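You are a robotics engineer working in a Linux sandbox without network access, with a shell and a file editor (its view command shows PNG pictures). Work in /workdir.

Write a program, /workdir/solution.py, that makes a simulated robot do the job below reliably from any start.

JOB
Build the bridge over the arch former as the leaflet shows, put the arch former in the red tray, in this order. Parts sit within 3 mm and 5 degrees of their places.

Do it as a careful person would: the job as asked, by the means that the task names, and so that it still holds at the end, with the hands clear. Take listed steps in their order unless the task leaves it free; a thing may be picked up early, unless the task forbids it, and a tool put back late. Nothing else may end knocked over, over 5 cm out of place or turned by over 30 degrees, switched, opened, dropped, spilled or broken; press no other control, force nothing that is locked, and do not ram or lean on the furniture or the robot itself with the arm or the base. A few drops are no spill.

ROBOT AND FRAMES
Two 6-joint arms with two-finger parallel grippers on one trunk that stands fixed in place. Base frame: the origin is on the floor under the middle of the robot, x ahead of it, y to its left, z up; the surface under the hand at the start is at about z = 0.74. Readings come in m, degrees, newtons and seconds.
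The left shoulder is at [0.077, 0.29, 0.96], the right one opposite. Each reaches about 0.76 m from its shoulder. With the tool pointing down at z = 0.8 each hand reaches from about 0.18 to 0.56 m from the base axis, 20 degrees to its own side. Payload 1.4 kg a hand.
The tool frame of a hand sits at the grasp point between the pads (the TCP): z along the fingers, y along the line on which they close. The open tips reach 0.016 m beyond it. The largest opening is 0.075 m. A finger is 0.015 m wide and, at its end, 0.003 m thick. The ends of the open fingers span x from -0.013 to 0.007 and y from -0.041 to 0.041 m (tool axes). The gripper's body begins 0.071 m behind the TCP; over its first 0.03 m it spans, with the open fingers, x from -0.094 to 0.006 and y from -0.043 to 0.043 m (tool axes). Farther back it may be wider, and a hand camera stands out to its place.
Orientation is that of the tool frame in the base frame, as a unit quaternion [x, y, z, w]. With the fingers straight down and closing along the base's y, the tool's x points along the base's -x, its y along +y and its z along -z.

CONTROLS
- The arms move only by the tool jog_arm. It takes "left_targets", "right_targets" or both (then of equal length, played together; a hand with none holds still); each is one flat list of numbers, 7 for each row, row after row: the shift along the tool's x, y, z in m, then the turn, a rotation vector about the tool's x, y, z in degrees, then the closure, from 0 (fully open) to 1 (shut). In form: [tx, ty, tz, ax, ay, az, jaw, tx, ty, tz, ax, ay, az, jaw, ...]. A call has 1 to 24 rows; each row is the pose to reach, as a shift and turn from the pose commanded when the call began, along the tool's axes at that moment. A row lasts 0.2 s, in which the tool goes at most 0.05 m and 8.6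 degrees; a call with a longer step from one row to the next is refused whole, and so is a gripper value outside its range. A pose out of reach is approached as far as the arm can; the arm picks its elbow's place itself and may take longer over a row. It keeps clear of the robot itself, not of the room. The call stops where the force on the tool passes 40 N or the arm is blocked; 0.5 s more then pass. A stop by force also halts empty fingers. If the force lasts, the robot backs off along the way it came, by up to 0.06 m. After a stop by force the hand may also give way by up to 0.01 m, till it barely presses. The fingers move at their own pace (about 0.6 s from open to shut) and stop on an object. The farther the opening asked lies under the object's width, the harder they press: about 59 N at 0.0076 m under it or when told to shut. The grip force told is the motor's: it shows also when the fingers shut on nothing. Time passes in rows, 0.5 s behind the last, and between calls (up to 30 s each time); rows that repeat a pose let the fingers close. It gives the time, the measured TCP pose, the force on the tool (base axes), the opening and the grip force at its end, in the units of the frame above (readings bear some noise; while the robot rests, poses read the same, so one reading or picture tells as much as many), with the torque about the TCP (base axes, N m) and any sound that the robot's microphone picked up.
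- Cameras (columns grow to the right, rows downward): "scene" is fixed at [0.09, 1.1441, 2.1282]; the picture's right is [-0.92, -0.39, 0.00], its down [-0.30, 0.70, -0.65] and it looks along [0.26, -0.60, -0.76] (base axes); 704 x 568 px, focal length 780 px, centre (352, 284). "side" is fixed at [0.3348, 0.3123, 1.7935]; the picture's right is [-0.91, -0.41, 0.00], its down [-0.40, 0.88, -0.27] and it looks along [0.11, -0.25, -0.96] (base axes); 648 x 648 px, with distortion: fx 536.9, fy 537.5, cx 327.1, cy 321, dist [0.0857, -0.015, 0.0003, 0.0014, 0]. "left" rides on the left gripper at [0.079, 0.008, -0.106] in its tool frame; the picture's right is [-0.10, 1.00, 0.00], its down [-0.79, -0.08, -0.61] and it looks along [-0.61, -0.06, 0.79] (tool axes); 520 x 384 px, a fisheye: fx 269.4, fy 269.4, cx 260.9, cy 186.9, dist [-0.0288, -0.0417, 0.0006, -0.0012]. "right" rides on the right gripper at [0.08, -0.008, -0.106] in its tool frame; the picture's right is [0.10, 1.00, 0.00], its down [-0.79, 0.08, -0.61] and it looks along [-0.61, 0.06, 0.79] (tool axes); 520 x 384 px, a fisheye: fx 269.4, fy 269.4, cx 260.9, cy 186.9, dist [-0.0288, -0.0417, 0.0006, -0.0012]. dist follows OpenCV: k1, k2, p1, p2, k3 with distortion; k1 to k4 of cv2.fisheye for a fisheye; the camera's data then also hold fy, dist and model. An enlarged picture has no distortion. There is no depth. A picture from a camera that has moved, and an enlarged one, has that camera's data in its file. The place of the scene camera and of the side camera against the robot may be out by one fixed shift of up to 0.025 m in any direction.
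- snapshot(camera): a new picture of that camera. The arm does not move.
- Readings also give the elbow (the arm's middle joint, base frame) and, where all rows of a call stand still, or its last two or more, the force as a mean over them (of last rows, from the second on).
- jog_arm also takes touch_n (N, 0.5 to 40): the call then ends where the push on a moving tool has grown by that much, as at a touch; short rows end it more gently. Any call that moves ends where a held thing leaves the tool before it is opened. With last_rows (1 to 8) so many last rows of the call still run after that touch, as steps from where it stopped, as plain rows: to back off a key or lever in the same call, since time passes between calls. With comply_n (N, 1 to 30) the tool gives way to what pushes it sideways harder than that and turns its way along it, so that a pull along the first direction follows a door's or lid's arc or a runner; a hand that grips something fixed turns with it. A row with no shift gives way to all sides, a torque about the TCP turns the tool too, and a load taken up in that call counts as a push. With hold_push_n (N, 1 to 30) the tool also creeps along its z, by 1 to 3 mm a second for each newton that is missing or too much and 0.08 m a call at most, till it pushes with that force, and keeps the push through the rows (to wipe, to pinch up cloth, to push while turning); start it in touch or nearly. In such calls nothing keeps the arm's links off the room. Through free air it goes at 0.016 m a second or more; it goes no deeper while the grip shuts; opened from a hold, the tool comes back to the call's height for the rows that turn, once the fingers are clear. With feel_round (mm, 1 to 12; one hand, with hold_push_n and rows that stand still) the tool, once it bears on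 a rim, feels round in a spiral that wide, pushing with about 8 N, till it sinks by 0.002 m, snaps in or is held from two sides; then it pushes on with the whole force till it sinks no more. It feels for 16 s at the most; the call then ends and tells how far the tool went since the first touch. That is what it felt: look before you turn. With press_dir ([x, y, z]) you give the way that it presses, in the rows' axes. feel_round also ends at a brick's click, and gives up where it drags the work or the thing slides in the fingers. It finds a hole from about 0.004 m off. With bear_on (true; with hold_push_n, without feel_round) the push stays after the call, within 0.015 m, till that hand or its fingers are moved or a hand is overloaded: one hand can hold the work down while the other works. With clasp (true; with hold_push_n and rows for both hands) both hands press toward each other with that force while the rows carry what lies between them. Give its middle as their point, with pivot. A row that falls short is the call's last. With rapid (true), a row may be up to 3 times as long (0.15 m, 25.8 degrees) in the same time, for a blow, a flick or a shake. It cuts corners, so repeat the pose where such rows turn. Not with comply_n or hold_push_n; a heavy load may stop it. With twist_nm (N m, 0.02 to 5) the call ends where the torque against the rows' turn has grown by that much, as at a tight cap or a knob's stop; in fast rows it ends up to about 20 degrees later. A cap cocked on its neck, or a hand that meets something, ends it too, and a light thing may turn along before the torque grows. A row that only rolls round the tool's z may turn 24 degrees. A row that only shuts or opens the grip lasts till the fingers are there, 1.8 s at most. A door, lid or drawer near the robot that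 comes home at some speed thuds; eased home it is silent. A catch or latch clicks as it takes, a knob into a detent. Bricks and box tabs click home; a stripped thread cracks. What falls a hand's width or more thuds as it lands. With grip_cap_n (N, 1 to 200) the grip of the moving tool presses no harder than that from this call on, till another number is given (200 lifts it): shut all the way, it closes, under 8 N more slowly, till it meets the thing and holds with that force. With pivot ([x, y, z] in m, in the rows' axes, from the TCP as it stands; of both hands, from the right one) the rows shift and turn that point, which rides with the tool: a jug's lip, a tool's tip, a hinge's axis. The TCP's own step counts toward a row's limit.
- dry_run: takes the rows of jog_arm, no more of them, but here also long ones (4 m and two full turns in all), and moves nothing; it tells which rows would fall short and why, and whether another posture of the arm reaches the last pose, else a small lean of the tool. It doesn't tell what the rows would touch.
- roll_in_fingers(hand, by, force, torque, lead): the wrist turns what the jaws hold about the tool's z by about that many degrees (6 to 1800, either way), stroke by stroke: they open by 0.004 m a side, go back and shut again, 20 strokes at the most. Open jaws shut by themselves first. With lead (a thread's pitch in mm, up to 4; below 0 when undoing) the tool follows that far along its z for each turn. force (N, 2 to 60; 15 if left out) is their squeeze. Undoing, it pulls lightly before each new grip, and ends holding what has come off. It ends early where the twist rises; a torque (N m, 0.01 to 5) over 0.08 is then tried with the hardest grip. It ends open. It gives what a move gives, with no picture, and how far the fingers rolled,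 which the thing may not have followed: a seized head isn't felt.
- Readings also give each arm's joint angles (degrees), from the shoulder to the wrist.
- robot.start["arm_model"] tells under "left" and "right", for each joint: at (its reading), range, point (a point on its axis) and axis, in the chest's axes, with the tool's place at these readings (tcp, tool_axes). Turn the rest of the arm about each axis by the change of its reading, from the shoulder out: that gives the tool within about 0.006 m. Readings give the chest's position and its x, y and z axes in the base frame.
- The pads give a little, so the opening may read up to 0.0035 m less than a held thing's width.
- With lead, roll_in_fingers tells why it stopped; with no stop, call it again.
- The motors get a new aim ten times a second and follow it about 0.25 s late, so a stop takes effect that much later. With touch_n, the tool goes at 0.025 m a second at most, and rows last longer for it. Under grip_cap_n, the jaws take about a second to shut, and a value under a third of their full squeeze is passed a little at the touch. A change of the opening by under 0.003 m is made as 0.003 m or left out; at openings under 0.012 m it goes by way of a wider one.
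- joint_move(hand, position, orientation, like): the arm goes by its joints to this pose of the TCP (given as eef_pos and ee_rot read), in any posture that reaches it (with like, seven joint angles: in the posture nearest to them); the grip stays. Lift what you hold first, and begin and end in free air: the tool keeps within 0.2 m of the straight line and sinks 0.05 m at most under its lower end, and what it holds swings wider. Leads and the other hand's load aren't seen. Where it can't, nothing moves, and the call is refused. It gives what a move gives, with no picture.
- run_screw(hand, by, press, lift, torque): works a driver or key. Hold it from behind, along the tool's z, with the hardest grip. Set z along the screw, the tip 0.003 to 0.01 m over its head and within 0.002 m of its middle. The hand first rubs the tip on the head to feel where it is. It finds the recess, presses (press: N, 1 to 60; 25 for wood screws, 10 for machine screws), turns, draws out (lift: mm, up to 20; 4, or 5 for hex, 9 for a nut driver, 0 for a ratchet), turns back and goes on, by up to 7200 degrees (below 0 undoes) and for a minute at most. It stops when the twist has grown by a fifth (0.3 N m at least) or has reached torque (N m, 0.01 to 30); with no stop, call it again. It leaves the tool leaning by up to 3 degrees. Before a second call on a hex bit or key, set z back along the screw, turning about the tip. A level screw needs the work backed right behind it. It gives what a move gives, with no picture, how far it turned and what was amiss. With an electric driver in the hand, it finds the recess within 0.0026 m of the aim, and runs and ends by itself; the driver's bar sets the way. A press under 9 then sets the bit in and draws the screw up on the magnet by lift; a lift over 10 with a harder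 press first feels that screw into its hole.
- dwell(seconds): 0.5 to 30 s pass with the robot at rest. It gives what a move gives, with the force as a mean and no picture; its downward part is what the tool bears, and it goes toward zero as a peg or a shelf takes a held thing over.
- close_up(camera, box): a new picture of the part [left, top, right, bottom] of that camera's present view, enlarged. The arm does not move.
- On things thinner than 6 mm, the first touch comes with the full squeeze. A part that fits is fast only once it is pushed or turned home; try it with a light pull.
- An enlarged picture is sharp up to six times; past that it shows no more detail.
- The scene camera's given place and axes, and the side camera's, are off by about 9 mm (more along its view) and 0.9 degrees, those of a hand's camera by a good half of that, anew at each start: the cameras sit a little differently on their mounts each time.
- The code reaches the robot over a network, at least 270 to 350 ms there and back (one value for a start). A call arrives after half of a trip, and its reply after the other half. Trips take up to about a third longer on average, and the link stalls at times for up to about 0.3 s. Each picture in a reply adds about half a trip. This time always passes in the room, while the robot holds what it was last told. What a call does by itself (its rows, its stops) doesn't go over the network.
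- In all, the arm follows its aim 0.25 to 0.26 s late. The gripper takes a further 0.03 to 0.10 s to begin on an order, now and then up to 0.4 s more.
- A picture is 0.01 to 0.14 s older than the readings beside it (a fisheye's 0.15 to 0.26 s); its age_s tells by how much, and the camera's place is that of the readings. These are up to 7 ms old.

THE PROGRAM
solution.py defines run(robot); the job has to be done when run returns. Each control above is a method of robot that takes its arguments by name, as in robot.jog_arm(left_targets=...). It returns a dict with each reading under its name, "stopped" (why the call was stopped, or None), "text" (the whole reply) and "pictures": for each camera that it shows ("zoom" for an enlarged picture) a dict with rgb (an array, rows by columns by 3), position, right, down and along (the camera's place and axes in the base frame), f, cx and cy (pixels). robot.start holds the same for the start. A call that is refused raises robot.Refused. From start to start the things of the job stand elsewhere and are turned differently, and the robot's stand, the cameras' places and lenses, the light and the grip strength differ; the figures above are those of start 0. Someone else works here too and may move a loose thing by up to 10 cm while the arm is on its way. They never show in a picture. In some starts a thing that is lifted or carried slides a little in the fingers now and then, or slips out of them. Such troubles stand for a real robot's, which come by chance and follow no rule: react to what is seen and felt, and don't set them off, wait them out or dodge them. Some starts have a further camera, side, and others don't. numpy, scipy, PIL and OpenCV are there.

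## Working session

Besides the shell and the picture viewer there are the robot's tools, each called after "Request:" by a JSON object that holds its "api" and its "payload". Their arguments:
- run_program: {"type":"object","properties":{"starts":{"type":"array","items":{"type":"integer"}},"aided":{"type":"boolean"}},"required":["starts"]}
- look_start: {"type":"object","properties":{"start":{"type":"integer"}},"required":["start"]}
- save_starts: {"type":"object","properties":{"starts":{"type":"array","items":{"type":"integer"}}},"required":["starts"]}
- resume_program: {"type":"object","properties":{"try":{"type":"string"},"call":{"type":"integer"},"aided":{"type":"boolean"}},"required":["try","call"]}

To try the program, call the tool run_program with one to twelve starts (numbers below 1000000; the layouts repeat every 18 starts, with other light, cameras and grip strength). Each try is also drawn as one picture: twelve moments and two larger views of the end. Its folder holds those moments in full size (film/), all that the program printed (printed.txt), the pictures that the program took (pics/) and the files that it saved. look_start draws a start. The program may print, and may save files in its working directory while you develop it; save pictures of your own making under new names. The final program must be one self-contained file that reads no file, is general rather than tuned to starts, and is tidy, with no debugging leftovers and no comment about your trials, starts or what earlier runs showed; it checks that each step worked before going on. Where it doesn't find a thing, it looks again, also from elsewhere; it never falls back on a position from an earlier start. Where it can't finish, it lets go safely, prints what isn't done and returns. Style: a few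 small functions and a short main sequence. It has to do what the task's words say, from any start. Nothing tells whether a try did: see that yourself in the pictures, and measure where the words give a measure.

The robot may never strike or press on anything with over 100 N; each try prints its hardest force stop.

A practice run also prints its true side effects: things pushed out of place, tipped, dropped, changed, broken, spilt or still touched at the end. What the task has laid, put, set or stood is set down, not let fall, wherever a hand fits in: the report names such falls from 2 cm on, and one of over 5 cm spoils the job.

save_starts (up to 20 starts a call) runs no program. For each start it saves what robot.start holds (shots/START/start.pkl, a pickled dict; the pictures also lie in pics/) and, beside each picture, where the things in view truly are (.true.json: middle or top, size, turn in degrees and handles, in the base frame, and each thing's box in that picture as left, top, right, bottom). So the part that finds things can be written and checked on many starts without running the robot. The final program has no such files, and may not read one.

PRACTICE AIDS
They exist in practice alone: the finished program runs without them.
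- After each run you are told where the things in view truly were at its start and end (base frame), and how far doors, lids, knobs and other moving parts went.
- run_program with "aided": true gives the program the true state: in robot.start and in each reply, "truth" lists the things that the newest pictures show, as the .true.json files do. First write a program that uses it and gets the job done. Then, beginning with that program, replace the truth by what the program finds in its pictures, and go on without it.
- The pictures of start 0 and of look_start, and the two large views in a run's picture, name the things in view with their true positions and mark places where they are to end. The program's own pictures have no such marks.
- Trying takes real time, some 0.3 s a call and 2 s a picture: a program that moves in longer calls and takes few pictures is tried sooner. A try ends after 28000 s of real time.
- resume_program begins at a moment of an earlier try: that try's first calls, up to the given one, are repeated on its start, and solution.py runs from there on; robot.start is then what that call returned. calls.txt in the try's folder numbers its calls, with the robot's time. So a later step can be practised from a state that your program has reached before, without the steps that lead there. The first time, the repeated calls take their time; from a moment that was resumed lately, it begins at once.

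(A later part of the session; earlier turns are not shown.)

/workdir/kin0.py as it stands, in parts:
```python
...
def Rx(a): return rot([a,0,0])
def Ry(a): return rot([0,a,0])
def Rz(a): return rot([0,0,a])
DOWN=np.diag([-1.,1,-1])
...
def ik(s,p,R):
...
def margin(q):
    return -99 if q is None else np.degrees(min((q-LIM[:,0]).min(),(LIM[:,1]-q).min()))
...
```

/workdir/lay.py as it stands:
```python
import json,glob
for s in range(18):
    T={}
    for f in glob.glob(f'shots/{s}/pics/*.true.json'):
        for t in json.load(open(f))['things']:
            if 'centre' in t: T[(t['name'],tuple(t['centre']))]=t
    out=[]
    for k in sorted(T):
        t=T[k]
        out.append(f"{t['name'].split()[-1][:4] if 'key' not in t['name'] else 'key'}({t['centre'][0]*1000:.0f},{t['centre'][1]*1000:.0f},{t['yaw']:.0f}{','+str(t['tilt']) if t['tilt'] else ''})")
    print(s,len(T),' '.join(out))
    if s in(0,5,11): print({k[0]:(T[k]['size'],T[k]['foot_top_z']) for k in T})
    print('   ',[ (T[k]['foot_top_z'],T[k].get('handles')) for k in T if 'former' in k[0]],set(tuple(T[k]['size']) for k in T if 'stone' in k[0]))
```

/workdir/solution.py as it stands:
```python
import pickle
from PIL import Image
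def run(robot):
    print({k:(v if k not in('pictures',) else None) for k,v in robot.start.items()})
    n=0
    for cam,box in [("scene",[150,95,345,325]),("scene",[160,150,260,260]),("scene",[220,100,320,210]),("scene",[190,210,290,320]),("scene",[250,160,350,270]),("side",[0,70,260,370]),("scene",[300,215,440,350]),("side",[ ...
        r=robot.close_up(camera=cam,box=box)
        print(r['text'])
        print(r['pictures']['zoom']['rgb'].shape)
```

```bash
cd /workdir
(sed '/^if __name__/,$d' kin0.py; cat <<'EOF'
import os,sys,time,pickle
np.set_printoptions(precision=4,suppress=True,linewidth=200)
def quat(R): return Ro.from_matrix(R).as_quat().tolist()
def pose(r,h): return np.array(r[h+'_eef_pos']),Ro.from_quat(r[h+'_ee_rot']).as_matrix()
def run(robot):
    print(os.getcwd(),os.path.exists('/workdir/kin0.py'))
    R=Ry(np.radians(-25))@DOWN
    r=robot.joint_move(hand='right',position=[.35,-.4,1.0],orientation=quat(DOWN))
    print(r['text']);print(r.keys())
    p=np.array([.52,.12,.98])
    r=robot.joint_move(hand='left',position=p.tolist(),orientation=quat(R))
    print(r['text']);print('ik',np.degrees(ik(1,p,R)[0]))
    r=robot.snapshot(camera='left');print(r['text']);print(r.keys())
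    for box in ([200,60,330,190],[130,0,390,200]):
        r=robot.close_up(camera='left',box=box);print(r['text'],{k:v for k,v in r['pictures']['zoom'].items() if k!='rgb'},r['pictures']['zoom']['rgb'].shape)
    r=robot.jog_arm(left_targets=[0,0,0,0,0,0,0]);print(r['text'],r['pictures'].keys())
    r=robot.dry_run(left_targets=[0,0,0.5,0,0,0,0]);print(r['text'])
    def step(d,n=1):
        t=time.time()
        r=robot.jog_arm(left_targets=(list(R.T@np.array(d))+[0,0,0,0])*n)
        p[:]+=d
        pm,Rm=pose(r,'left')
        print(r['time_s'],d,'err mm',(pm-p)*1000,'qerr',np.degrees(ik(1,pm,Rm)[0]-ik(1,p,R)[0]).round(2),r['left_force'],round(time.time()-t,1))
    for ax in range(3):
        for sg in(1,-1):
            for k in range(6):
                d=[0,0,0];d[ax]=sg*.002;step(d)
            step([0,0,0],5)
    for ax in range(3):
        for sg in(1,-1):
            d=[0,0,0];d[ax]=sg*.03;step(d);step([0,0,0],5)
EOF
) > solution.py
```

```text
(no output)
```

Request:
{"api": "run_program", "payload": {"starts": [0]}}

```text
start 0: the program ran to its end; ended at 74 s after 61 calls; force stops 0; side effects: none; picture: runs/003_start0/film.png
truly, at the start (base frame, m): abutment block middle [0.388, -0.18, 0.764], turned 25.0 degrees; abutment block middle [0.43, -0.383, 0.764], turned -35.0 degrees; arch stone middle [0.386, 0.244, 0.753], turned -57.0 degrees; arch stone middle [0.429, 0.312, 0.753], turned -131.0 degrees; arch stone middle [0.332, 0.369, 0.753], turned -120.0 degrees; arch stone middle [0.371, 0.506, 0.753], turned -178.0 degrees; arch stone middle [0.618, 0.242, 0.753], turned 16.0 degrees; arch stone middle [0.525, 0.444, 0.753], turned 131.0 degrees; keystone middle [0.531, 0.32, 0.753], turned -64.0 degrees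; bridge pier middle [0.597, -0.127, 0.772], turned 142.0 degrees; bridge pier middle [0.437, -0.256, 0.772], turned -99.0 degrees; road deck middle [0.377, 0.026, 0.749], turned 96.0 degrees; model lamp post middle [0.518, -0.144, 0.77], turned -129.0 degrees; arch former middle [0.525, 0.012, 0.786], turned 170.0 degrees; red tray top [0.59, -0.285, 0.744], turned -90.0 degrees; red tray middle [0.59, -0.285, 0.752], turned -90.0 degrees
truly, at the end (base frame, m): abutment block middle [0.388, -0.18, 0.764], turned 25.0 degrees; abutment block middle [0.43, -0.383, 0.764], turned -35.0 degrees; arch stone middle [0.386, 0.244, 0.753], turned -57.0 degrees; arch stone middle [0.429, 0.312, 0.753], turned -131.0 degrees; arch stone middle [0.332, 0.369, 0.753], turned -120.0 degrees; arch stone middle [0.371, 0.506, 0.753], turned -178.0 degrees; arch stone middle [0.618, 0.242, 0.753], turned 16.0 degrees; arch stone middle [0.525, 0.444, 0.753], turned 131.0 degrees; keystone middle [0.531, 0.32, 0.753], turned -64.0 degrees; bridge pier middle [0.597, -0.127, 0.772], turned 142.0 degrees; bridge pier middle [0.437, -0.256, 0.772], turned -99.0 degrees; road deck middle [0.377, 0.026, 0.749], turned 96.0 degrees; model lamp post middle [0.518, -0.144, 0.77], turned -129.0 degrees; arch former middle [0.525, 0.012, 0.786], turned 170.0 degrees; red tray top [0.59, -0.285, 0.744], turned -90.0 degrees; red tray middle [0.59, -0.285, 0.752], turned -90.0 degrees
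0.02 -0.81  1.56 -1.1  -0.1   0.01] [-3.5, 0.7, -1.9] 1.0
43.5 [0, 0, 0.002] err mm [-1.2 -0.1  0. ] qerr [ 0.03 -0.97  1.74 -1.12 -0.09  0.02] [-3.4, 0.6, -0.9] 1.0
44.6 [0, 0, 0.002] err mm [-1.1 -0.3 -0.1] qerr [ 0.05 -0.94  1.71 -1.12 -0.08  0.04] [-2.6, 1.5, -1.3] 0.9
45.7 [0, 0, 0.002] err mm [-1.4  0.6 -1.3] qerr [-0.02 -1.08  2.2  -1.33 -0.02  0.09] [3.4, -1.2, -0.1] 1.4
47.6 [0, 0, 0] err mm [-1.5  0.4 -1.5] qerr [ 0.01 -1.1   2.28 -1.39 -0.01  0.11] [-0.4, 0.1, 0.0] 1.8
48.6 [0, 0, -0.002] err mm [-1.5  0.2  0.2] qerr [ 0.03 -0.88  1.5  -0.82 -0.    0.13] [0.8, 0.0, 1.4] 1.0
49.7 [0, 0, -0.002] err mm [-2.4  0.1 -1.4] qerr [ 0.1  -0.89  1.84 -0.89  0.02  0.1 ] [1.3, -1.0, 0.5] 0.9
50.8 [0, 0, -0.002] err mm [-1.7  0.6 -1.2] qerr [ 0.01 -0.7   1.46 -0.72 -0.01  0.01] [-0.1, -0.6, 0.3] 1.5
51.8 [0, 0, -0.002] err mm [-1.8  0.9 -1.3] qerr [-0.02 -0.77  1.59 -0.78 -0.    0.1 ] [-1.6, -0.2, -0.4] 0.9
52.9 [0, 0, -0.002] err mm [-1.6  0.2 -0.8] qerr [ 0.05 -0.55  1.11 -0.51  0.    0.05] [1.5, -1.0, 0.3] 1.0
54.0 [0, 0, -0.002] err mm [-2.1  0.5 -2. ] qerr [ 0.04 -0.82  1.84 -0.97 -0.    0.04] [2.6, -0.4, 1.7] 1.0
55.9 [0, 0, 0] err mm [-2.1  0.5 -2. ] qerr [ 0.04 -0.82  1.84 -0.97 -0.    0.04] [1.9, -0.7, -0.2] 1.5
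56.9 [0.03, 0, 0] err mm [-0.9  1.1 -0.4] qerr [-0.06 -1.79  3.55 -1.93  0.08  0.14] [-4.0, 1.7, -1.6] 1.5
58.8 [0, 0, 0] err mm [-0.1  0.7 -1.1] qerr [-0.05 -1.33  2.86 -1.69  0.09  0.15] [-2.8, 0.5, -0.7] 1.5
59.9 [-0.03, 0, 0] err mm [ 0.1  0.7 -0.5] qerr [-0.1  -0.43  0.89 -0.69 -0.08 -0.1 ] [4.0, -1.8, 2.4] 1.0
61.7 [0, 0, 0] err mm [-0.1  0.7 -0.9] qerr [-0.05 -0.46  1.03 -0.76  0.02 -0.19] [2.2, 0.0, 0.3] 1.5
62.8 [0, 0.03, 0] err mm [-0.2  0.7 -1.4] qerr [-0.03 -0.24  0.73 -0.51  0.16  0.17] [3.3, -1.0, 0.9] 1.7
64.7 [0, 0, 0] err mm [-0.1  1.1 -1.5] qerr [-0.08 -0.26  0.79 -0.55  0.14  0.12] [1.3, 0.0, 1.6] 1.7
65.8 [0, -0.03, 0] err mm [-1.8 -0.6  0.2] qerr [ 0.16 -0.95  1.62 -0.97  0.06  0.12] [-3.3, 1.8, -1.1] 1.1
67.6 [0, 0, 0] err mm [-1.9 -1.   0.3] qerr [ 0.21 -0.91  1.54 -0.93  0.06  0.05] [-1.4, 0.5, -1.1] 1.6
68.7 [0, 0, 0.03] err mm [-1.7 -0.3 -0.4] qerr [ 0.09 -1.04  1.97 -1.02 -0.05  0.09] [-3.8, 1.6, -2.7] 1.6
70.6 [0, 0, 0] err mm [-1.7 -0.3  0.1] qerr [ 0.1  -1.17  2.1  -1.13  0.    0.08] [-1.0, 1.3, -1.9] 1.6
71.7 [0, 0, -0.03] err mm [-1.4  0.  -0.3] qerr [ 0.04 -0.63  1.16 -0.63 -0.06  0.04] [4.2, -1.8, 1.5] 0.9
73.5 [0, 0, 0] err mm [-1.5  0.3 -1.1] qerr [ 0.03 -0.54  1.16 -0.58 -0.    0.04] [2.9, -1.4, 0.9] 1.6
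```

```bash
cd /workdir; cat runs/002*/printed.txt | cut -c1-330; ls runs/002*/pics | head -20
```

```text
cat: 'runs/002*/printed.txt': No such file or directory
ls: cannot access 'runs/002*/pics': No such file or directory
```

```bash
cd /workdir; cat runs/003*/printed.txt | cut -c1-330 | grep -v '^right_\|^chest' | head -90; ls runs/003*/pics | head -20; cat runs/003*/calls.txt | head -12 | cut -c1-200
```

```text
/workdir/runs/003_start0 True
time_s: 1.4
left_eef_pos: [0.3073, 0.1302, 0.973]
left_ee_rot: [0.002, 1.0, -0.002, 0.0]
left_force: [-0.5, 0.2, 0.2]
left_torque: [0.02, 0.0, -0.01]
left_grip_width: 0.075
left_grasp_force: 0.1
left_joint angles: [30.2, 14.2, 0.0, 90.2, 75.6, 89.8, 30.0]
left_elbow: [0.133, 0.2572, 1.216]
dict_keys(['stopped', 'text', 'time_s', 'left_eef_pos', 'left_ee_rot', 'left_force', 'left_torque', 'left_grip_width', 'left_grasp_force', 'left_joint angles', 'left_elbow', 'right_eef_pos', 'right_ee_rot', 'right_force', 'right_torque', 'right_grip_width', 'right_grasp_force', 'right_joint angles', 'right_elbow', 'chest positio
time_s: 3.0
left_eef_pos: [0.5177, 0.1209, 0.9801]
left_ee_rot: [-0.002, 0.976, 0.0, 0.216]
left_force: [-2.6, -0.2, -0.7]
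left_torque: [0.03, 0.03, -0.03]
left_grip_width: 0.075
left_grasp_force: 0.1
left_joint angles: [22.7, 39.3, 0.0, 52.2, 65.1, 99.4, 21.0]
left_elbow: [0.233, 0.2281, 1.1641]
ik [22.7336 40.2423 50.7432 65.7429 99.3996 20.7938]
taken
dict_keys(['stopped', 'text', 'taken', 'pictures'])
3.57 times; it has an f, cx and cy of its own {'position': array([0.4013, 0.1282, 1.043 ]), 'right': array([0.0833, 0.9957, 0.0399]), 'down': array([ 0.4549, -0.0736,  0.8875]), 'along': array([ 0.8866, -0.0558, -0.459 ]), 'f': 960.5, 'cx': 242.7, 'cy': 508.7, 'age_s': 0.212} (520, 520, 3)
1.37 times; it has an f, cx and cy of its own {'position': array([0.4013, 0.1282, 1.043 ]), 'right': array([0.0833, 0.9957, 0.0399]), 'down': array([ 0.4549, -0.0736,  0.8875]), 'along': array([ 0.8867, -0.0558, -0.459 ]), 'f': 369.9, 'cx': 262.2, 'cy': 437.3, 'age_s': 0.185} (520, 520, 3)
time_s: 5.7
left_eef_pos: [0.5178, 0.1208, 0.9801]
left_ee_rot: [-0.002, 0.976, 0.0, 0.216]
left_force: [-2.2, 1.9, -0.2]
left_mean force: [-1.98, 1.37, -0.65]
left_torque: [-0.02, 0.0, 0.0]
left_grip_width: 0.075
left_grasp_force: 0.1
left_joint angles: [22.7, 39.4, 0.0, 52.2, 65.1, 99.4, 21.0]
left_elbow: [0.233, 0.2281, 1.1641]
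left joints allow a turn about the tool's z of: [140.0, -100.0]
left hand would fall short: row 1 (row 1: the arm is stretched; short by 0.237 m and 0.0 degrees; no clear posture reaches the last pose from here)
7.1 [0.002, 0, 0] err mm [-1.3  0.2  0.7] qerr [ 0.02 -0.72  1.11 -0.58  0.02  0.24] [-4.1, 2.1, -1.4] 1.0
8.2 [0.002, 0, 0] err mm [-1.2  0.   0.3] qerr [ 0.06 -0.87  1.49 -0.91  0.07  0.25] [-0.4, 0.0, 0.1] 1.1
9.3 [0.002, 0, 0] err mm [-1.  -0.1 -0.1] qerr [ 0.1  -0.78  1.43 -0.9   0.19  0.27] [-3.7, 1.6, -1.9] 1.1
10.4 [0.002, 0, 0] err mm [-1.5 -0.2  0.1] qerr [ 0.11 -1.19  2.12 -1.33  0.13  0.28] [-2.8, 0.8, -1.7] 0.9
11.5 [0.002, 0, 0] err mm [-0.6  0.5  0. ] qerr [ 0.01 -0.77  1.42 -0.9   0.15  0.19] [-4.1, 2.6, -1.6] 0.9
12.6 [0.002, 0, 0] err mm [-1.3  0.4  0.5] qerr [ 0.05 -0.99  1.69 -0.95  0.17  0.23] [-2.5, 1.1, -1.8] 1.5
14.5 [0, 0, 0] err mm [-1.2  0.3  0.1] qerr [ 0.06 -0.98  1.77 -1.04  0.17  0.24] [-1.8, 1.2, -1.3] 1.5
15.5 [-0.002, 0, 0] err mm [-1.6  0.7 -0.9] qerr [ 0.02 -0.64  1.32 -0.57  0.15  0.24] [3.4, -0.9, 1.4] 0.9
16.6 [-0.002, 0, 0] err mm [-1.6  0.6 -1.4] qerr [ 0.04 -0.65  1.44 -0.7   0.13  0.14] [4.2, -1.6, 1.0] 0.9
17.7 [-0.002, 0, 0] err mm [-1.   1.  -1.6] qerr [-0.03 -0.5   1.23 -0.64  0.1   0.07] [2.4, -1.1, 1.5] 1.6
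18.7 [-0.002, 0, 0] err mm [-1.5  1.2 -1.4] qerr [-0.03 -0.67  1.45 -0.71  0.08 -0.04] [3.8, -1.5, 1.1] 0.9
19.8 [-0.002, 0, 0] err mm [-1.5  0.9 -1.7] qerr [ 0.   -0.63  1.44 -0.74  0.09 -0.01] [1.9, -1.2, 1.8] 1.0
20.8 [-0.002, 0, 0] err mm [-1.   1.  -0.6] qerr [-0.05 -0.61  1.18 -0.66 -0.02 -0.18] [-3.7, 2.0, -2.1] 1.0
22.7 [0, 0, 0] err mm [-1.   1.  -0.4] qerr [-0.05 -0.59  1.11 -0.6  -0.02 -0.18] [-0.5, 0.4, -0.9] 1.7
23.8 [0, 0.002, 0] err mm [-1.5  1.1 -1.6] qerr [-0.02 -0.62  1.39 -0.69  0.1   0.08] [1.2, -1.1, 0.8] 1.6
24.8 [0, 0.002, 0] err mm [-1.3  1.1 -1.7] qerr [-0.03 -0.55  1.31 -0.66  0.12  0.18] [2.3, -1.1, 0.6] 1.0
25.9 [0, 0.002, 0] err mm [-1.   0.9 -1.9] qerr [-0.03 -0.44  1.16 -0.63  0.13  0.19] [2.6, -1.3, 1.2] 1.0
27.0 [0, 0.002, 0] err mm [-1.3  1.  -1.7] qerr [ 0.01 -0.46  1.15 -0.55  0.25  0.21] [2.8, -2.0, 0.1] 1.0
28.1 [0, 0.002, 0] err mm [-1.2  0.4 -1.4] qerr [ 0.09 -0.48  1.13 -0.61  0.32  0.27] [1.6, -1.3, 0.4] 1.1
29.1 [0, 0.002, 0] err mm [-1.2  0.6 -1.8] qerr [ 0.07 -0.53  1.3  -0.73  0.31  0.24] [4.6, -1.8, 1.2] 1.4
31.0 [0, 0, 0] err mm [-1.6  0.6 -2.1] qerr [ 0.09 -0.67  1.6  -0.9   0.29  0.15] [3.0, -0.5, 1.2] 1.4
32.0 [0, -0.002, 0] err mm [-0.7  1.2 -0.7] qerr [-0.04 -0.6   1.2  -0.73  0.17  0.03] [-1.7, 0.9, 0.0] 1.1
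33.1 [0, -0.002, 0] err mm [-1.1  0.3  0.4] qerr [ 0.06 -0.75  1.23 -0.76  0.1  -0.1 ] [-1.9, 1.0, -0.4] 1.0
34.2 [0, -0.002, 0] err mm [-1.1  0.5 -0.2] qerr [ 0.04 -0.82  1.49 -0.95  0.09 -0.12] [-2.0, 1.5, -0.9] 1.5
35.2 [0, -0.002, 0] err mm [-0.1  0.5 -0.5] qerr [-0.05 -0.61  1.21 -0.94 -0.05 -0.19] [-0.9, 0.0, 0.1] 1.0
36.3 [0, -0.002, 0] err mm [-0.3 -0.3  0.4] qerr [ 0.05 -0.5   0.82 -0.63  0.02  0.02] [-3.9, 1.3, -1.2] 1.2
37.4 [0, -0.002, 0] err mm [-0.5 -0.1 -0.2] qerr [-0.02 -0.55  1.03 -0.73 -0.15 -0.01] [-1.3, 1.6, -0.8] 1.1
39.2 [0, 0, 0] err mm [-0.5 -0.1 -0.1] qerr [-0.   -0.7   1.28 -0.94 -0.11 -0.01] [-2.0, 1.7, -0.4] 1.9
40.4 [0, 0, 0.002] err mm [-0.4 -0.2 -0.3] qerr [-0.01 -0.52  1.01 -0.74 -0.15 -0.  ] [-2.9, 1.2, -1.1] 1.6
41.4 [0, 0, 0.002] err mm [-0.9 -0.5 -1.4] qerr [ 0.09 -0.67  1.52 -1.04 -0.01  0.07] [-1.3, 0.7, -1.3] 1.0
42.5 [0, 0, 0.002] err mm [-0.7 -0.2 -0.4] qerr [ 0.02 -0.81  1.56 -1.1  -0.1   0.01] [-3.5, 0.7, -1.9] 1.0
43.5 [0, 0, 0.002] err mm [-1.2 -0.1  0. ] qerr [ 0.03 -0.97  1.74 -1.12 -0.09  0.02] [-3.4, 0.6, -0.9] 1.0
44.6 [0, 0, 0.002] err mm [-1.1 -0.3 -0.1] qerr [ 0.05 -0.94  1.71 -1.12 -0.08  0.04] [-2.6, 1.5, -1.3] 0.9
45.7 [0, 0, 0.002] err mm [-1.4  0.6 -1.3] qerr [-0.02 -1.08  2.2  -1.33 -0.02  0.09] [3.4, -1.2, -0.1] 1.4
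47.6 [0, 0, 0] err mm [-1.5  0.4 -1.5] qerr [ 0.01 -1.1   2.28 -1.39 -0.01  0.11] [-0.4, 0.1, 0.0] 1.8
48.6 [0, 0, -0.002] err mm [-1.5  0.2  0.2] qerr [ 0.03 -0.88  1.5  -0.82 -0.    0.13] [0.8, 0.0, 1.4] 1.0
49.7 [0, 0, -0.002] err mm [-2.4  0.1 -1.4] qerr [ 0.1  -0.89  1.84 -0.89  0.02  0.1 ] [1.3, -1.0, 0.5] 0.9
50.8 [0, 0, -0.002] err mm [-1.7  0.6 -1.2] qerr [ 0.01 -0.7   1.46 -0.72 -0.01  0.01] [-0.1, -0.6, 0.3] 1.5
51.8 [0, 0, -0.002] err mm [-1.8  0.9 -1.3] qerr [-0.02 -0.77  1.59 -0.78 -0.    0.1 ] [-1.6, -0.2, -0.4] 0.9
52.9 [0, 0, -0.002] err mm [-1.6  0.2 -0.8] qerr [ 0.05 -0.55  1.11 -0.51  0.    0.05] [1.5, -1.0, 0.3] 1.0
54.0 [0, 0, -0.002] err mm [-2.1  0.5 -2. ] qerr [ 0.04 -0.82  1.84 -0.97 -0.    0.04] [2.6, -0.4, 1.7] 1.0
55.9 [0, 0, 0] err mm [-2.1  0.5 -2. ] qerr [ 0.04 -0.82  1.84 -0.97 -0.    0.04] [1.9, -0.7, -0.2] 1.5
56.9 [0.03, 0, 0] err mm [-0.9  1.1 -0.4] qerr [-0.06 -1.79  3.55 -1.93  0.08  0.14] [-4.0, 1.7, -1.6] 1.5
58.8 [0, 0, 0] err mm [-0.1  0.7 -1.1] qerr [-0.05 -1.33  2.86 -1.69  0.09  0.15] [-2.8, 0.5, -0.7] 1.5
59.9 [-0.03, 0, 0] err mm [ 0.1  0.7 -0.5] qerr [-0.1  -0.43  0.89 -0.69 -0.08 -0.1 ] [4.0, -1.8, 2.4] 1.0
61.7 [0, 0, 0] err mm [-0.1  0.7 -0.9] qerr [-0.05 -0.46  1.03 -0.76  0.02 -0.19] [2.2, 0.0, 0.3] 1.5
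62.8 [0, 0.03, 0] err mm [-0.2  0.7 -1.4] qerr [-0.03 -0.24  0.73 -0.51  0.16  0.17] [3.3, -1.0, 0.9] 1.7
64.7 [0, 0, 0] err mm [-0.1  1.1 -1.5] qerr [-0.08 -0.26  0.79 -0.55  0.14  0.12] [1.3, 0.0, 1.6] 1.7
65.8 [0, -0.03, 0] err mm [-1.8 -0.6  0.2] qerr [ 0.16 -0.95  1.62 -0.97  0.06  0.12] [-3.3, 1.8, -1.1] 1.1
67.6 [0, 0, 0] err mm [-1.9 -1.   0.3] qerr [ 0.21 -0.91  1.54 -0.93  0.06  0.05] [-1.4, 0.5, -1.1] 1.6
68.7 [0, 0, 0.03] err mm [-1.7 -0.3 -0.4] qerr [ 0.09 -1.04  1.97 -1.02 -0.05  0.09] [-3.8, 1.6, -2.7] 1.6
70.6 [0, 0, 0] err mm [-1.7 -0.3  0.1] qerr [ 0.1  -1.17  2.1  -1.13  0.    0.08] [-1.0, 1.3, -1.9] 1.6
71.7 [0, 0, -0.03] err mm [-1.4  0.  -0.3] qerr [ 0.04 -0.63  1.16 -0.63 -0.06  0.04] [4.2, -1.8, 1.5] 0.9
000_left.json
000_left.png
000_right.json
000_right.png
000_scene.json
000_scene.png
000_side.json
000_side.png
003_left.json
003_left.png
004_zoom.json
004_zoom.png
005_zoom.json
005_zoom.png
1 1.4 s joint_move
2 3.0 s joint_move
3 3.3 s snapshot
4 3.9 s close_up
5 4.4 s close_up
6 5.7 s jog_arm
7 6.0 s dry_run
8 7.1 s jog_arm
9 8.2 s jog_arm
10 9.3 s jog_arm
11 10.4 s jog_arm
12 11.5 s jog_arm
```

```bash
cd /workdir; python3 -c "
import cv2,numpy as np
d='runs/003_start0/pics/'
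a=cv2.imread(d+'003_left.png');a=np.vstack([a,np.zeros((136,520,3),'u1')])
cv2.imwrite('pics/v.png',np.hstack([a,cv2.imread(d+'004_zoom.png'),cv2.imread(d+'005_zoom.png')])[::-1,::-1])"
```

```text
(no output)
```

View /workdir/pics/v.png

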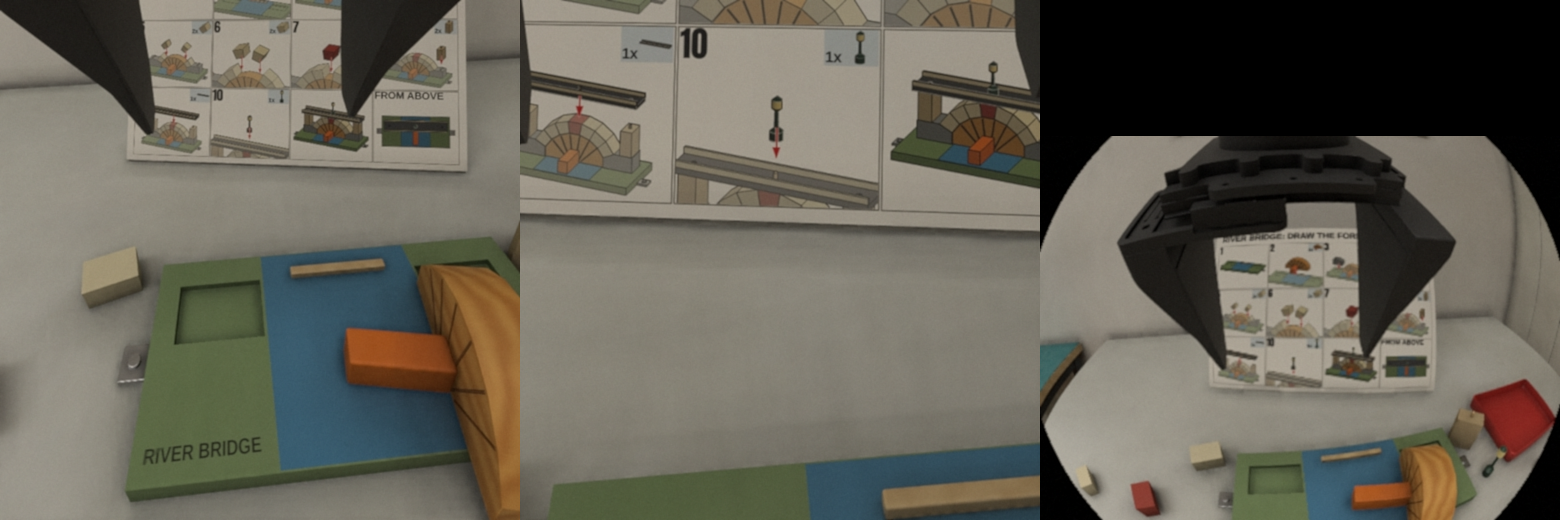

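```bash
cd /workdir; cat > dev0.py <<'EOF'
from kin0 import *
import pickle,time,cv2
np.set_printoptions(precision=4,suppress=True,linewidth=200)
S={'left':1,'right':-1}
def quat(R): return Ro.from_matrix(R).as_quat().tolist()
def pose(r,h): return np.array(r[h+'_eef_pos']),Ro.from_quat(r[h+'_ee_rot']).as_matrix()
def tool(lean,yaw=0,roll=0): return Rx(np.radians(roll))@Rz(np.radians(yaw))@Ry(np.radians(-lean))@DOWN
def camR(p): return np.array([p['right'],p['down'],p['along']])
def proj(p,X):
    c=(np.atleast_2d(X)-p['position'])@camR(p).T
    K=np.array([[p['f'],0,p['cx']],[0,p.get('fy',p['f']),p['cy']],[0,0,1.]])
    if p.get('model')=='fisheye':
        return cv2.fisheye.projectPoints(c[None],np.zeros(3),np.zeros(3),K,np.array(p['dist'],float))[0][0]
    return cv2.projectPoints(c,np.zeros(3),np.zeros(3),K,np.array(p.get('dist',[0]*5),float))[0][:,0]
def box_at(p,X,r):
    u=proj(p,X)[0];h=r*p['f']/np.linalg.norm(np.array(X)-p['position'])
    H,W=p['rgb'].shape[:2]
    return [int(max(0,u[0]-h)),int(max(0,u[1]-h)),int(min(W,u[0]+h)),int(min(H,u[1]+h))]
def handcam(robot,r,h):
    p0=dict(robot.start['pictures'][h]);a,A=pose(robot.start,h);b,B=pose(r,h)
    p0['position']=b+B@A.T@(p0['position']-a)
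    for k in('right','down','along'):p0[k]=B@A.T@p0[k]
    return p0
EOF
cat > solution.py <<'EOF'
import sys;sys.path.insert(0,'/workdir')
from dev0 import *
def run(robot):
    data=[]
    T={}
    for t in robot.start['truth']:
        if 'centre' in t:T.setdefault(t['name'],[]).append(t)
    def go(h,p,R):
        q,d=ik(S[h],np.array(p),R)
        if margin(q)<1: print('no',p,d);return None
        try: return robot.joint_move(hand=h,position=list(map(float,p)),orientation=quat(R),like=np.insert(np.degrees(q),2,0).tolist())
        except robot.Refused as e: print(e)
    def shot(r,cam,X,rad,tag):
        p=handcam(robot,r,cam) if cam in S else robot.start['pictures'][cam]
        z=robot.close_up(camera=cam,box=box_at(p,X,rad))
        data.append((tag,cam,r,z['pictures']['zoom']))
    go('left',[.25,.5,1.0],DOWN)
    for name,h,rad in(('abutment block','right',.06),('bridge pier','right',.06),('model lamp post','right',.06),('arch former','right',.1),('road deck','right',.1)):
        t=T[name][1 if name=='bridge pier' else 0];c=np.array(t['centre'])
        for lean,yaw in((-10,0),(20,50),(20,-40),(35,10),(30,80)):
            R=tool(lean,yaw)
            p=c+[0,0,.09 if name!='road deck' else .12]-.02*R[:,2]*[1,1,0]
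            r=go(h,p,R)
            if r: 
                r=robot.dwell(seconds=.5);shot(r,h,c,rad,name)
    r=go('right',[.25,-.5,1.0],DOWN)
    for cam in('scene','side'):
        for name in T:
            t=T[name][0];shot(r,cam,t['centre'],max(.06,t['size'][0]*.55),name)
        shot(r,cam,[.56,.05,.756],.17,'plate')
    c=np.array(T['arch stone'][1]['centre'])
    for lean,yaw in((-10,0),(20,50),(20,-40),(35,-40),(30,80)):
        R=tool(lean,yaw)
        r=go('left',c+[0,0,.06],R)
        if r:
            r=robot.dwell(seconds=.5);shot(r,'left',c,.05,'arch stone')
    # the left gripper, seen from the right hand
    r=go('right',[.36,-.08,1.03],tool(50,60))
    for R in (tool(0,60),tool(0,-30),tool(0,-120)):
        r=go('left',[.42,.1,.95],R)
        if r:
            r=robot.dwell(seconds=.5);shot(r,'right',np.array(r['left_eef_pos'])+[0,0,.04],.13,'gripper');shot(r,'right',np.array(r['left_eef_pos'])+[0,0,.02],.07,'gripper')
    pickle.dump(data,open('data.pkl','wb'))
EOF
```

```text
(no output)
```

Request:
{"api": "run_program", "payload": {"starts": [0], "aided": true}}

```text
start 0: the program ran to its end; ended at 114 s after 108 calls; force stops 0; side effects: none; picture: runs/004_start0/film.png
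truly, at the start (base frame, m): abutment block middle [0.388, -0.18, 0.764], turned 25.0 degrees; abutment block middle [0.43, -0.383, 0.764], turned -35.0 degrees; arch stone middle [0.386, 0.244, 0.753], turned -57.0 degrees; arch stone middle [0.429, 0.312, 0.753], turned -131.0 degrees; arch stone middle [0.332, 0.369, 0.753], turned -120.0 degrees; arch stone middle [0.371, 0.506, 0.753], turned -178.0 degrees; arch stone middle [0.618, 0.242, 0.753], turned 16.0 degrees; arch stone middle [0.525, 0.444, 0.753], turned 131.0 degrees; keystone middle [0.531, 0.32, 0.753], turned -64.0 degrees; bridge pier middle [0.597, -0.127, 0.772], turned 142.0 degrees; bridge pier middle [0.437, -0.256, 0.772], turned -99.0 degrees; road deck middle [0.377, 0.026, 0.749], turned 96.0 degrees; model lamp post middle [0.518, -0.144, 0.77], turned -129.0 degrees; arch former middle [0.525, 0.012, 0.786], turned 170.0 degrees; red tray top [0.59, -0.285, 0.744], turned -90.0 degrees; red tray middle [0.59, -0.285, 0.752], turned -90.0 degrees
truly, at the end (base frame, m): abutment block middle [0.388, -0.18, 0.764], turned 25.0 degrees; abutment block middle [0.43, -0.383, 0.764], turned -35.0 degrees; arch stone middle [0.386, 0.244, 0.753], turned -57.0 degrees; arch stone middle [0.429, 0.312, 0.753], turned -131.0 degrees; arch stone middle [0.332, 0.369, 0.753], turned -120.0 degrees; arch stone middle [0.371, 0.506, 0.753], turned -178.0 degrees; arch stone middle [0.618, 0.242, 0.753], turned 16.0 degrees; arch stone middle [0.525, 0.444, 0.753], turned 131.0 degrees; keystone middle [0.531, 0.32, 0.753], turned -64.0 degrees; bridge pier middle [0.597, -0.127, 0.772], turned 142.0 degrees; bridge pier middle [0.437, -0.256, 0.772], turned -99.0 degrees; road deck middle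 [0.377, 0.026, 0.749], turned 96.0 degrees; model lamp post middle [0.518, -0.144, 0.77], turned -129.0 degrees; arch former middle [0.525, 0.012, 0.786], turned 170.0 degrees; red tray top [0.59, -0.285, 0.744], turned -90.0 degrees; red tray middle [0.59, -0.285, 0.752], turned -90.0 degrees
no [ 0.5215 -0.144   0.86  ] 0.563354385905291
no [0.5285 0.012  0.876 ] 0.6323331345121722
no [0.5206 0.0068 0.876 ] 0.5185704863455364
no [0.5198 0.0164 0.876 ] 0.551741062347819
no [0.3805 0.026  0.869 ] 0.5191220620492992
```

```bash
cd /workdir; cat > sheet.py <<'EOF'
import cv2,numpy as np
def sheet(ims,fn,cols=4,size=400,labels=None,gain=1):
    out=[]
    for i,im in enumerate(ims):
        s=size/max(im.shape[:2]);im=cv2.resize(im,None,fx=s,fy=s,interpolation=cv2.INTER_AREA if s<1 else cv2.INTER_CUBIC)
        c=np.zeros((size,size,3),'u1');c[:im.shape[0],:im.shape[1]]=np.clip(im[:size,:size].astype(float)*gain,0,255)
        cv2.putText(c,str(labels[i] if labels else i),(4,16),0,.5,(255,255,0),1);out.append(c)
    while len(out)%cols:out.append(out[0]*0)
    cv2.imwrite(fn,np.vstack([np.hstack(out[i:i+cols]) for i in range(0,len(out),cols)])[...,::-1])
EOF
python3 -c "
import pickle;from sheet import *
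D=pickle.load(open('runs/004_start0/data.pkl','rb'))
print([(i,d[0],d[1]) for i,d in enumerate(D)])
f=lambda d:d[3]['rgb'][::-1,::-1] if d[1] in('left','right') else d[3]['rgb']
sheet([f(d) for d in D[:20]],'pics/v.png',5,360,gain=1.3)
sheet([f(d) for d in D[-11:]],'pics/v2.png',4,460,gain=1.5)
"
```

```text
[(0, 'abutment block', 'right'), (1, 'abutment block', 'right'), (2, 'abutment block', 'right'), (3, 'abutment block', 'right'), (4, 'abutment block', 'right'), (5, 'bridge pier', 'right'), (6, 'bridge pier', 'right'), (7, 'bridge pier', 'right'), (8, 'bridge pier', 'right'), (9, 'bridge pier', 'right'), (10, 'model lamp post', 'right'), (11, 'model lamp post', 'right'), (12, 'model lamp post', 'right'), (13, 'model lamp post', 'right'), (14, 'arch former', 'right'), (15, 'arch former', 'right'), (16, 'road deck', 'right'), (17, 'road deck', 'right'), (18, 'road deck', 'right'), (19, 'road deck', 'right'), (20, 'abutment block', 'scene'), (21, 'arch stone', 'scene'), (22, 'keystone', 'scene'), (23, 'bridge pier', 'scene'), (24, 'road deck', 'scene'), (25, 'model lamp post', 'scene'), (26, 'arch former', 'scene'), (27, 'red tray', 'scene'), (28, 'plate', 'scene'), (29, 'abutment block', 'side'), (30, 'arch stone', 'side'), (31, 'keystone', 'side'), (32, 'bridge pier', 'side'), (33, 'road deck', 'side'), (34, 'model lamp post', 'side'), (35, 'arch former', 'side'), (36, 'red tray', 'side'), (37, 'plate', 'side'), (38, 'arch stone', 'left'), (39, 'arch stone', 'left'), (40, 'arch stone', 'left'), (41, 'arch stone', 'left'), (42, 'arch stone', 'left'), (43, 'gripper', 'right'), (44, 'gripper', 'right'), (45, 'gripper', 'right'), (46, 'gripper', 'right'), (47, 'gripper', 'right'), (48, 'gripper', 'right')]
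```

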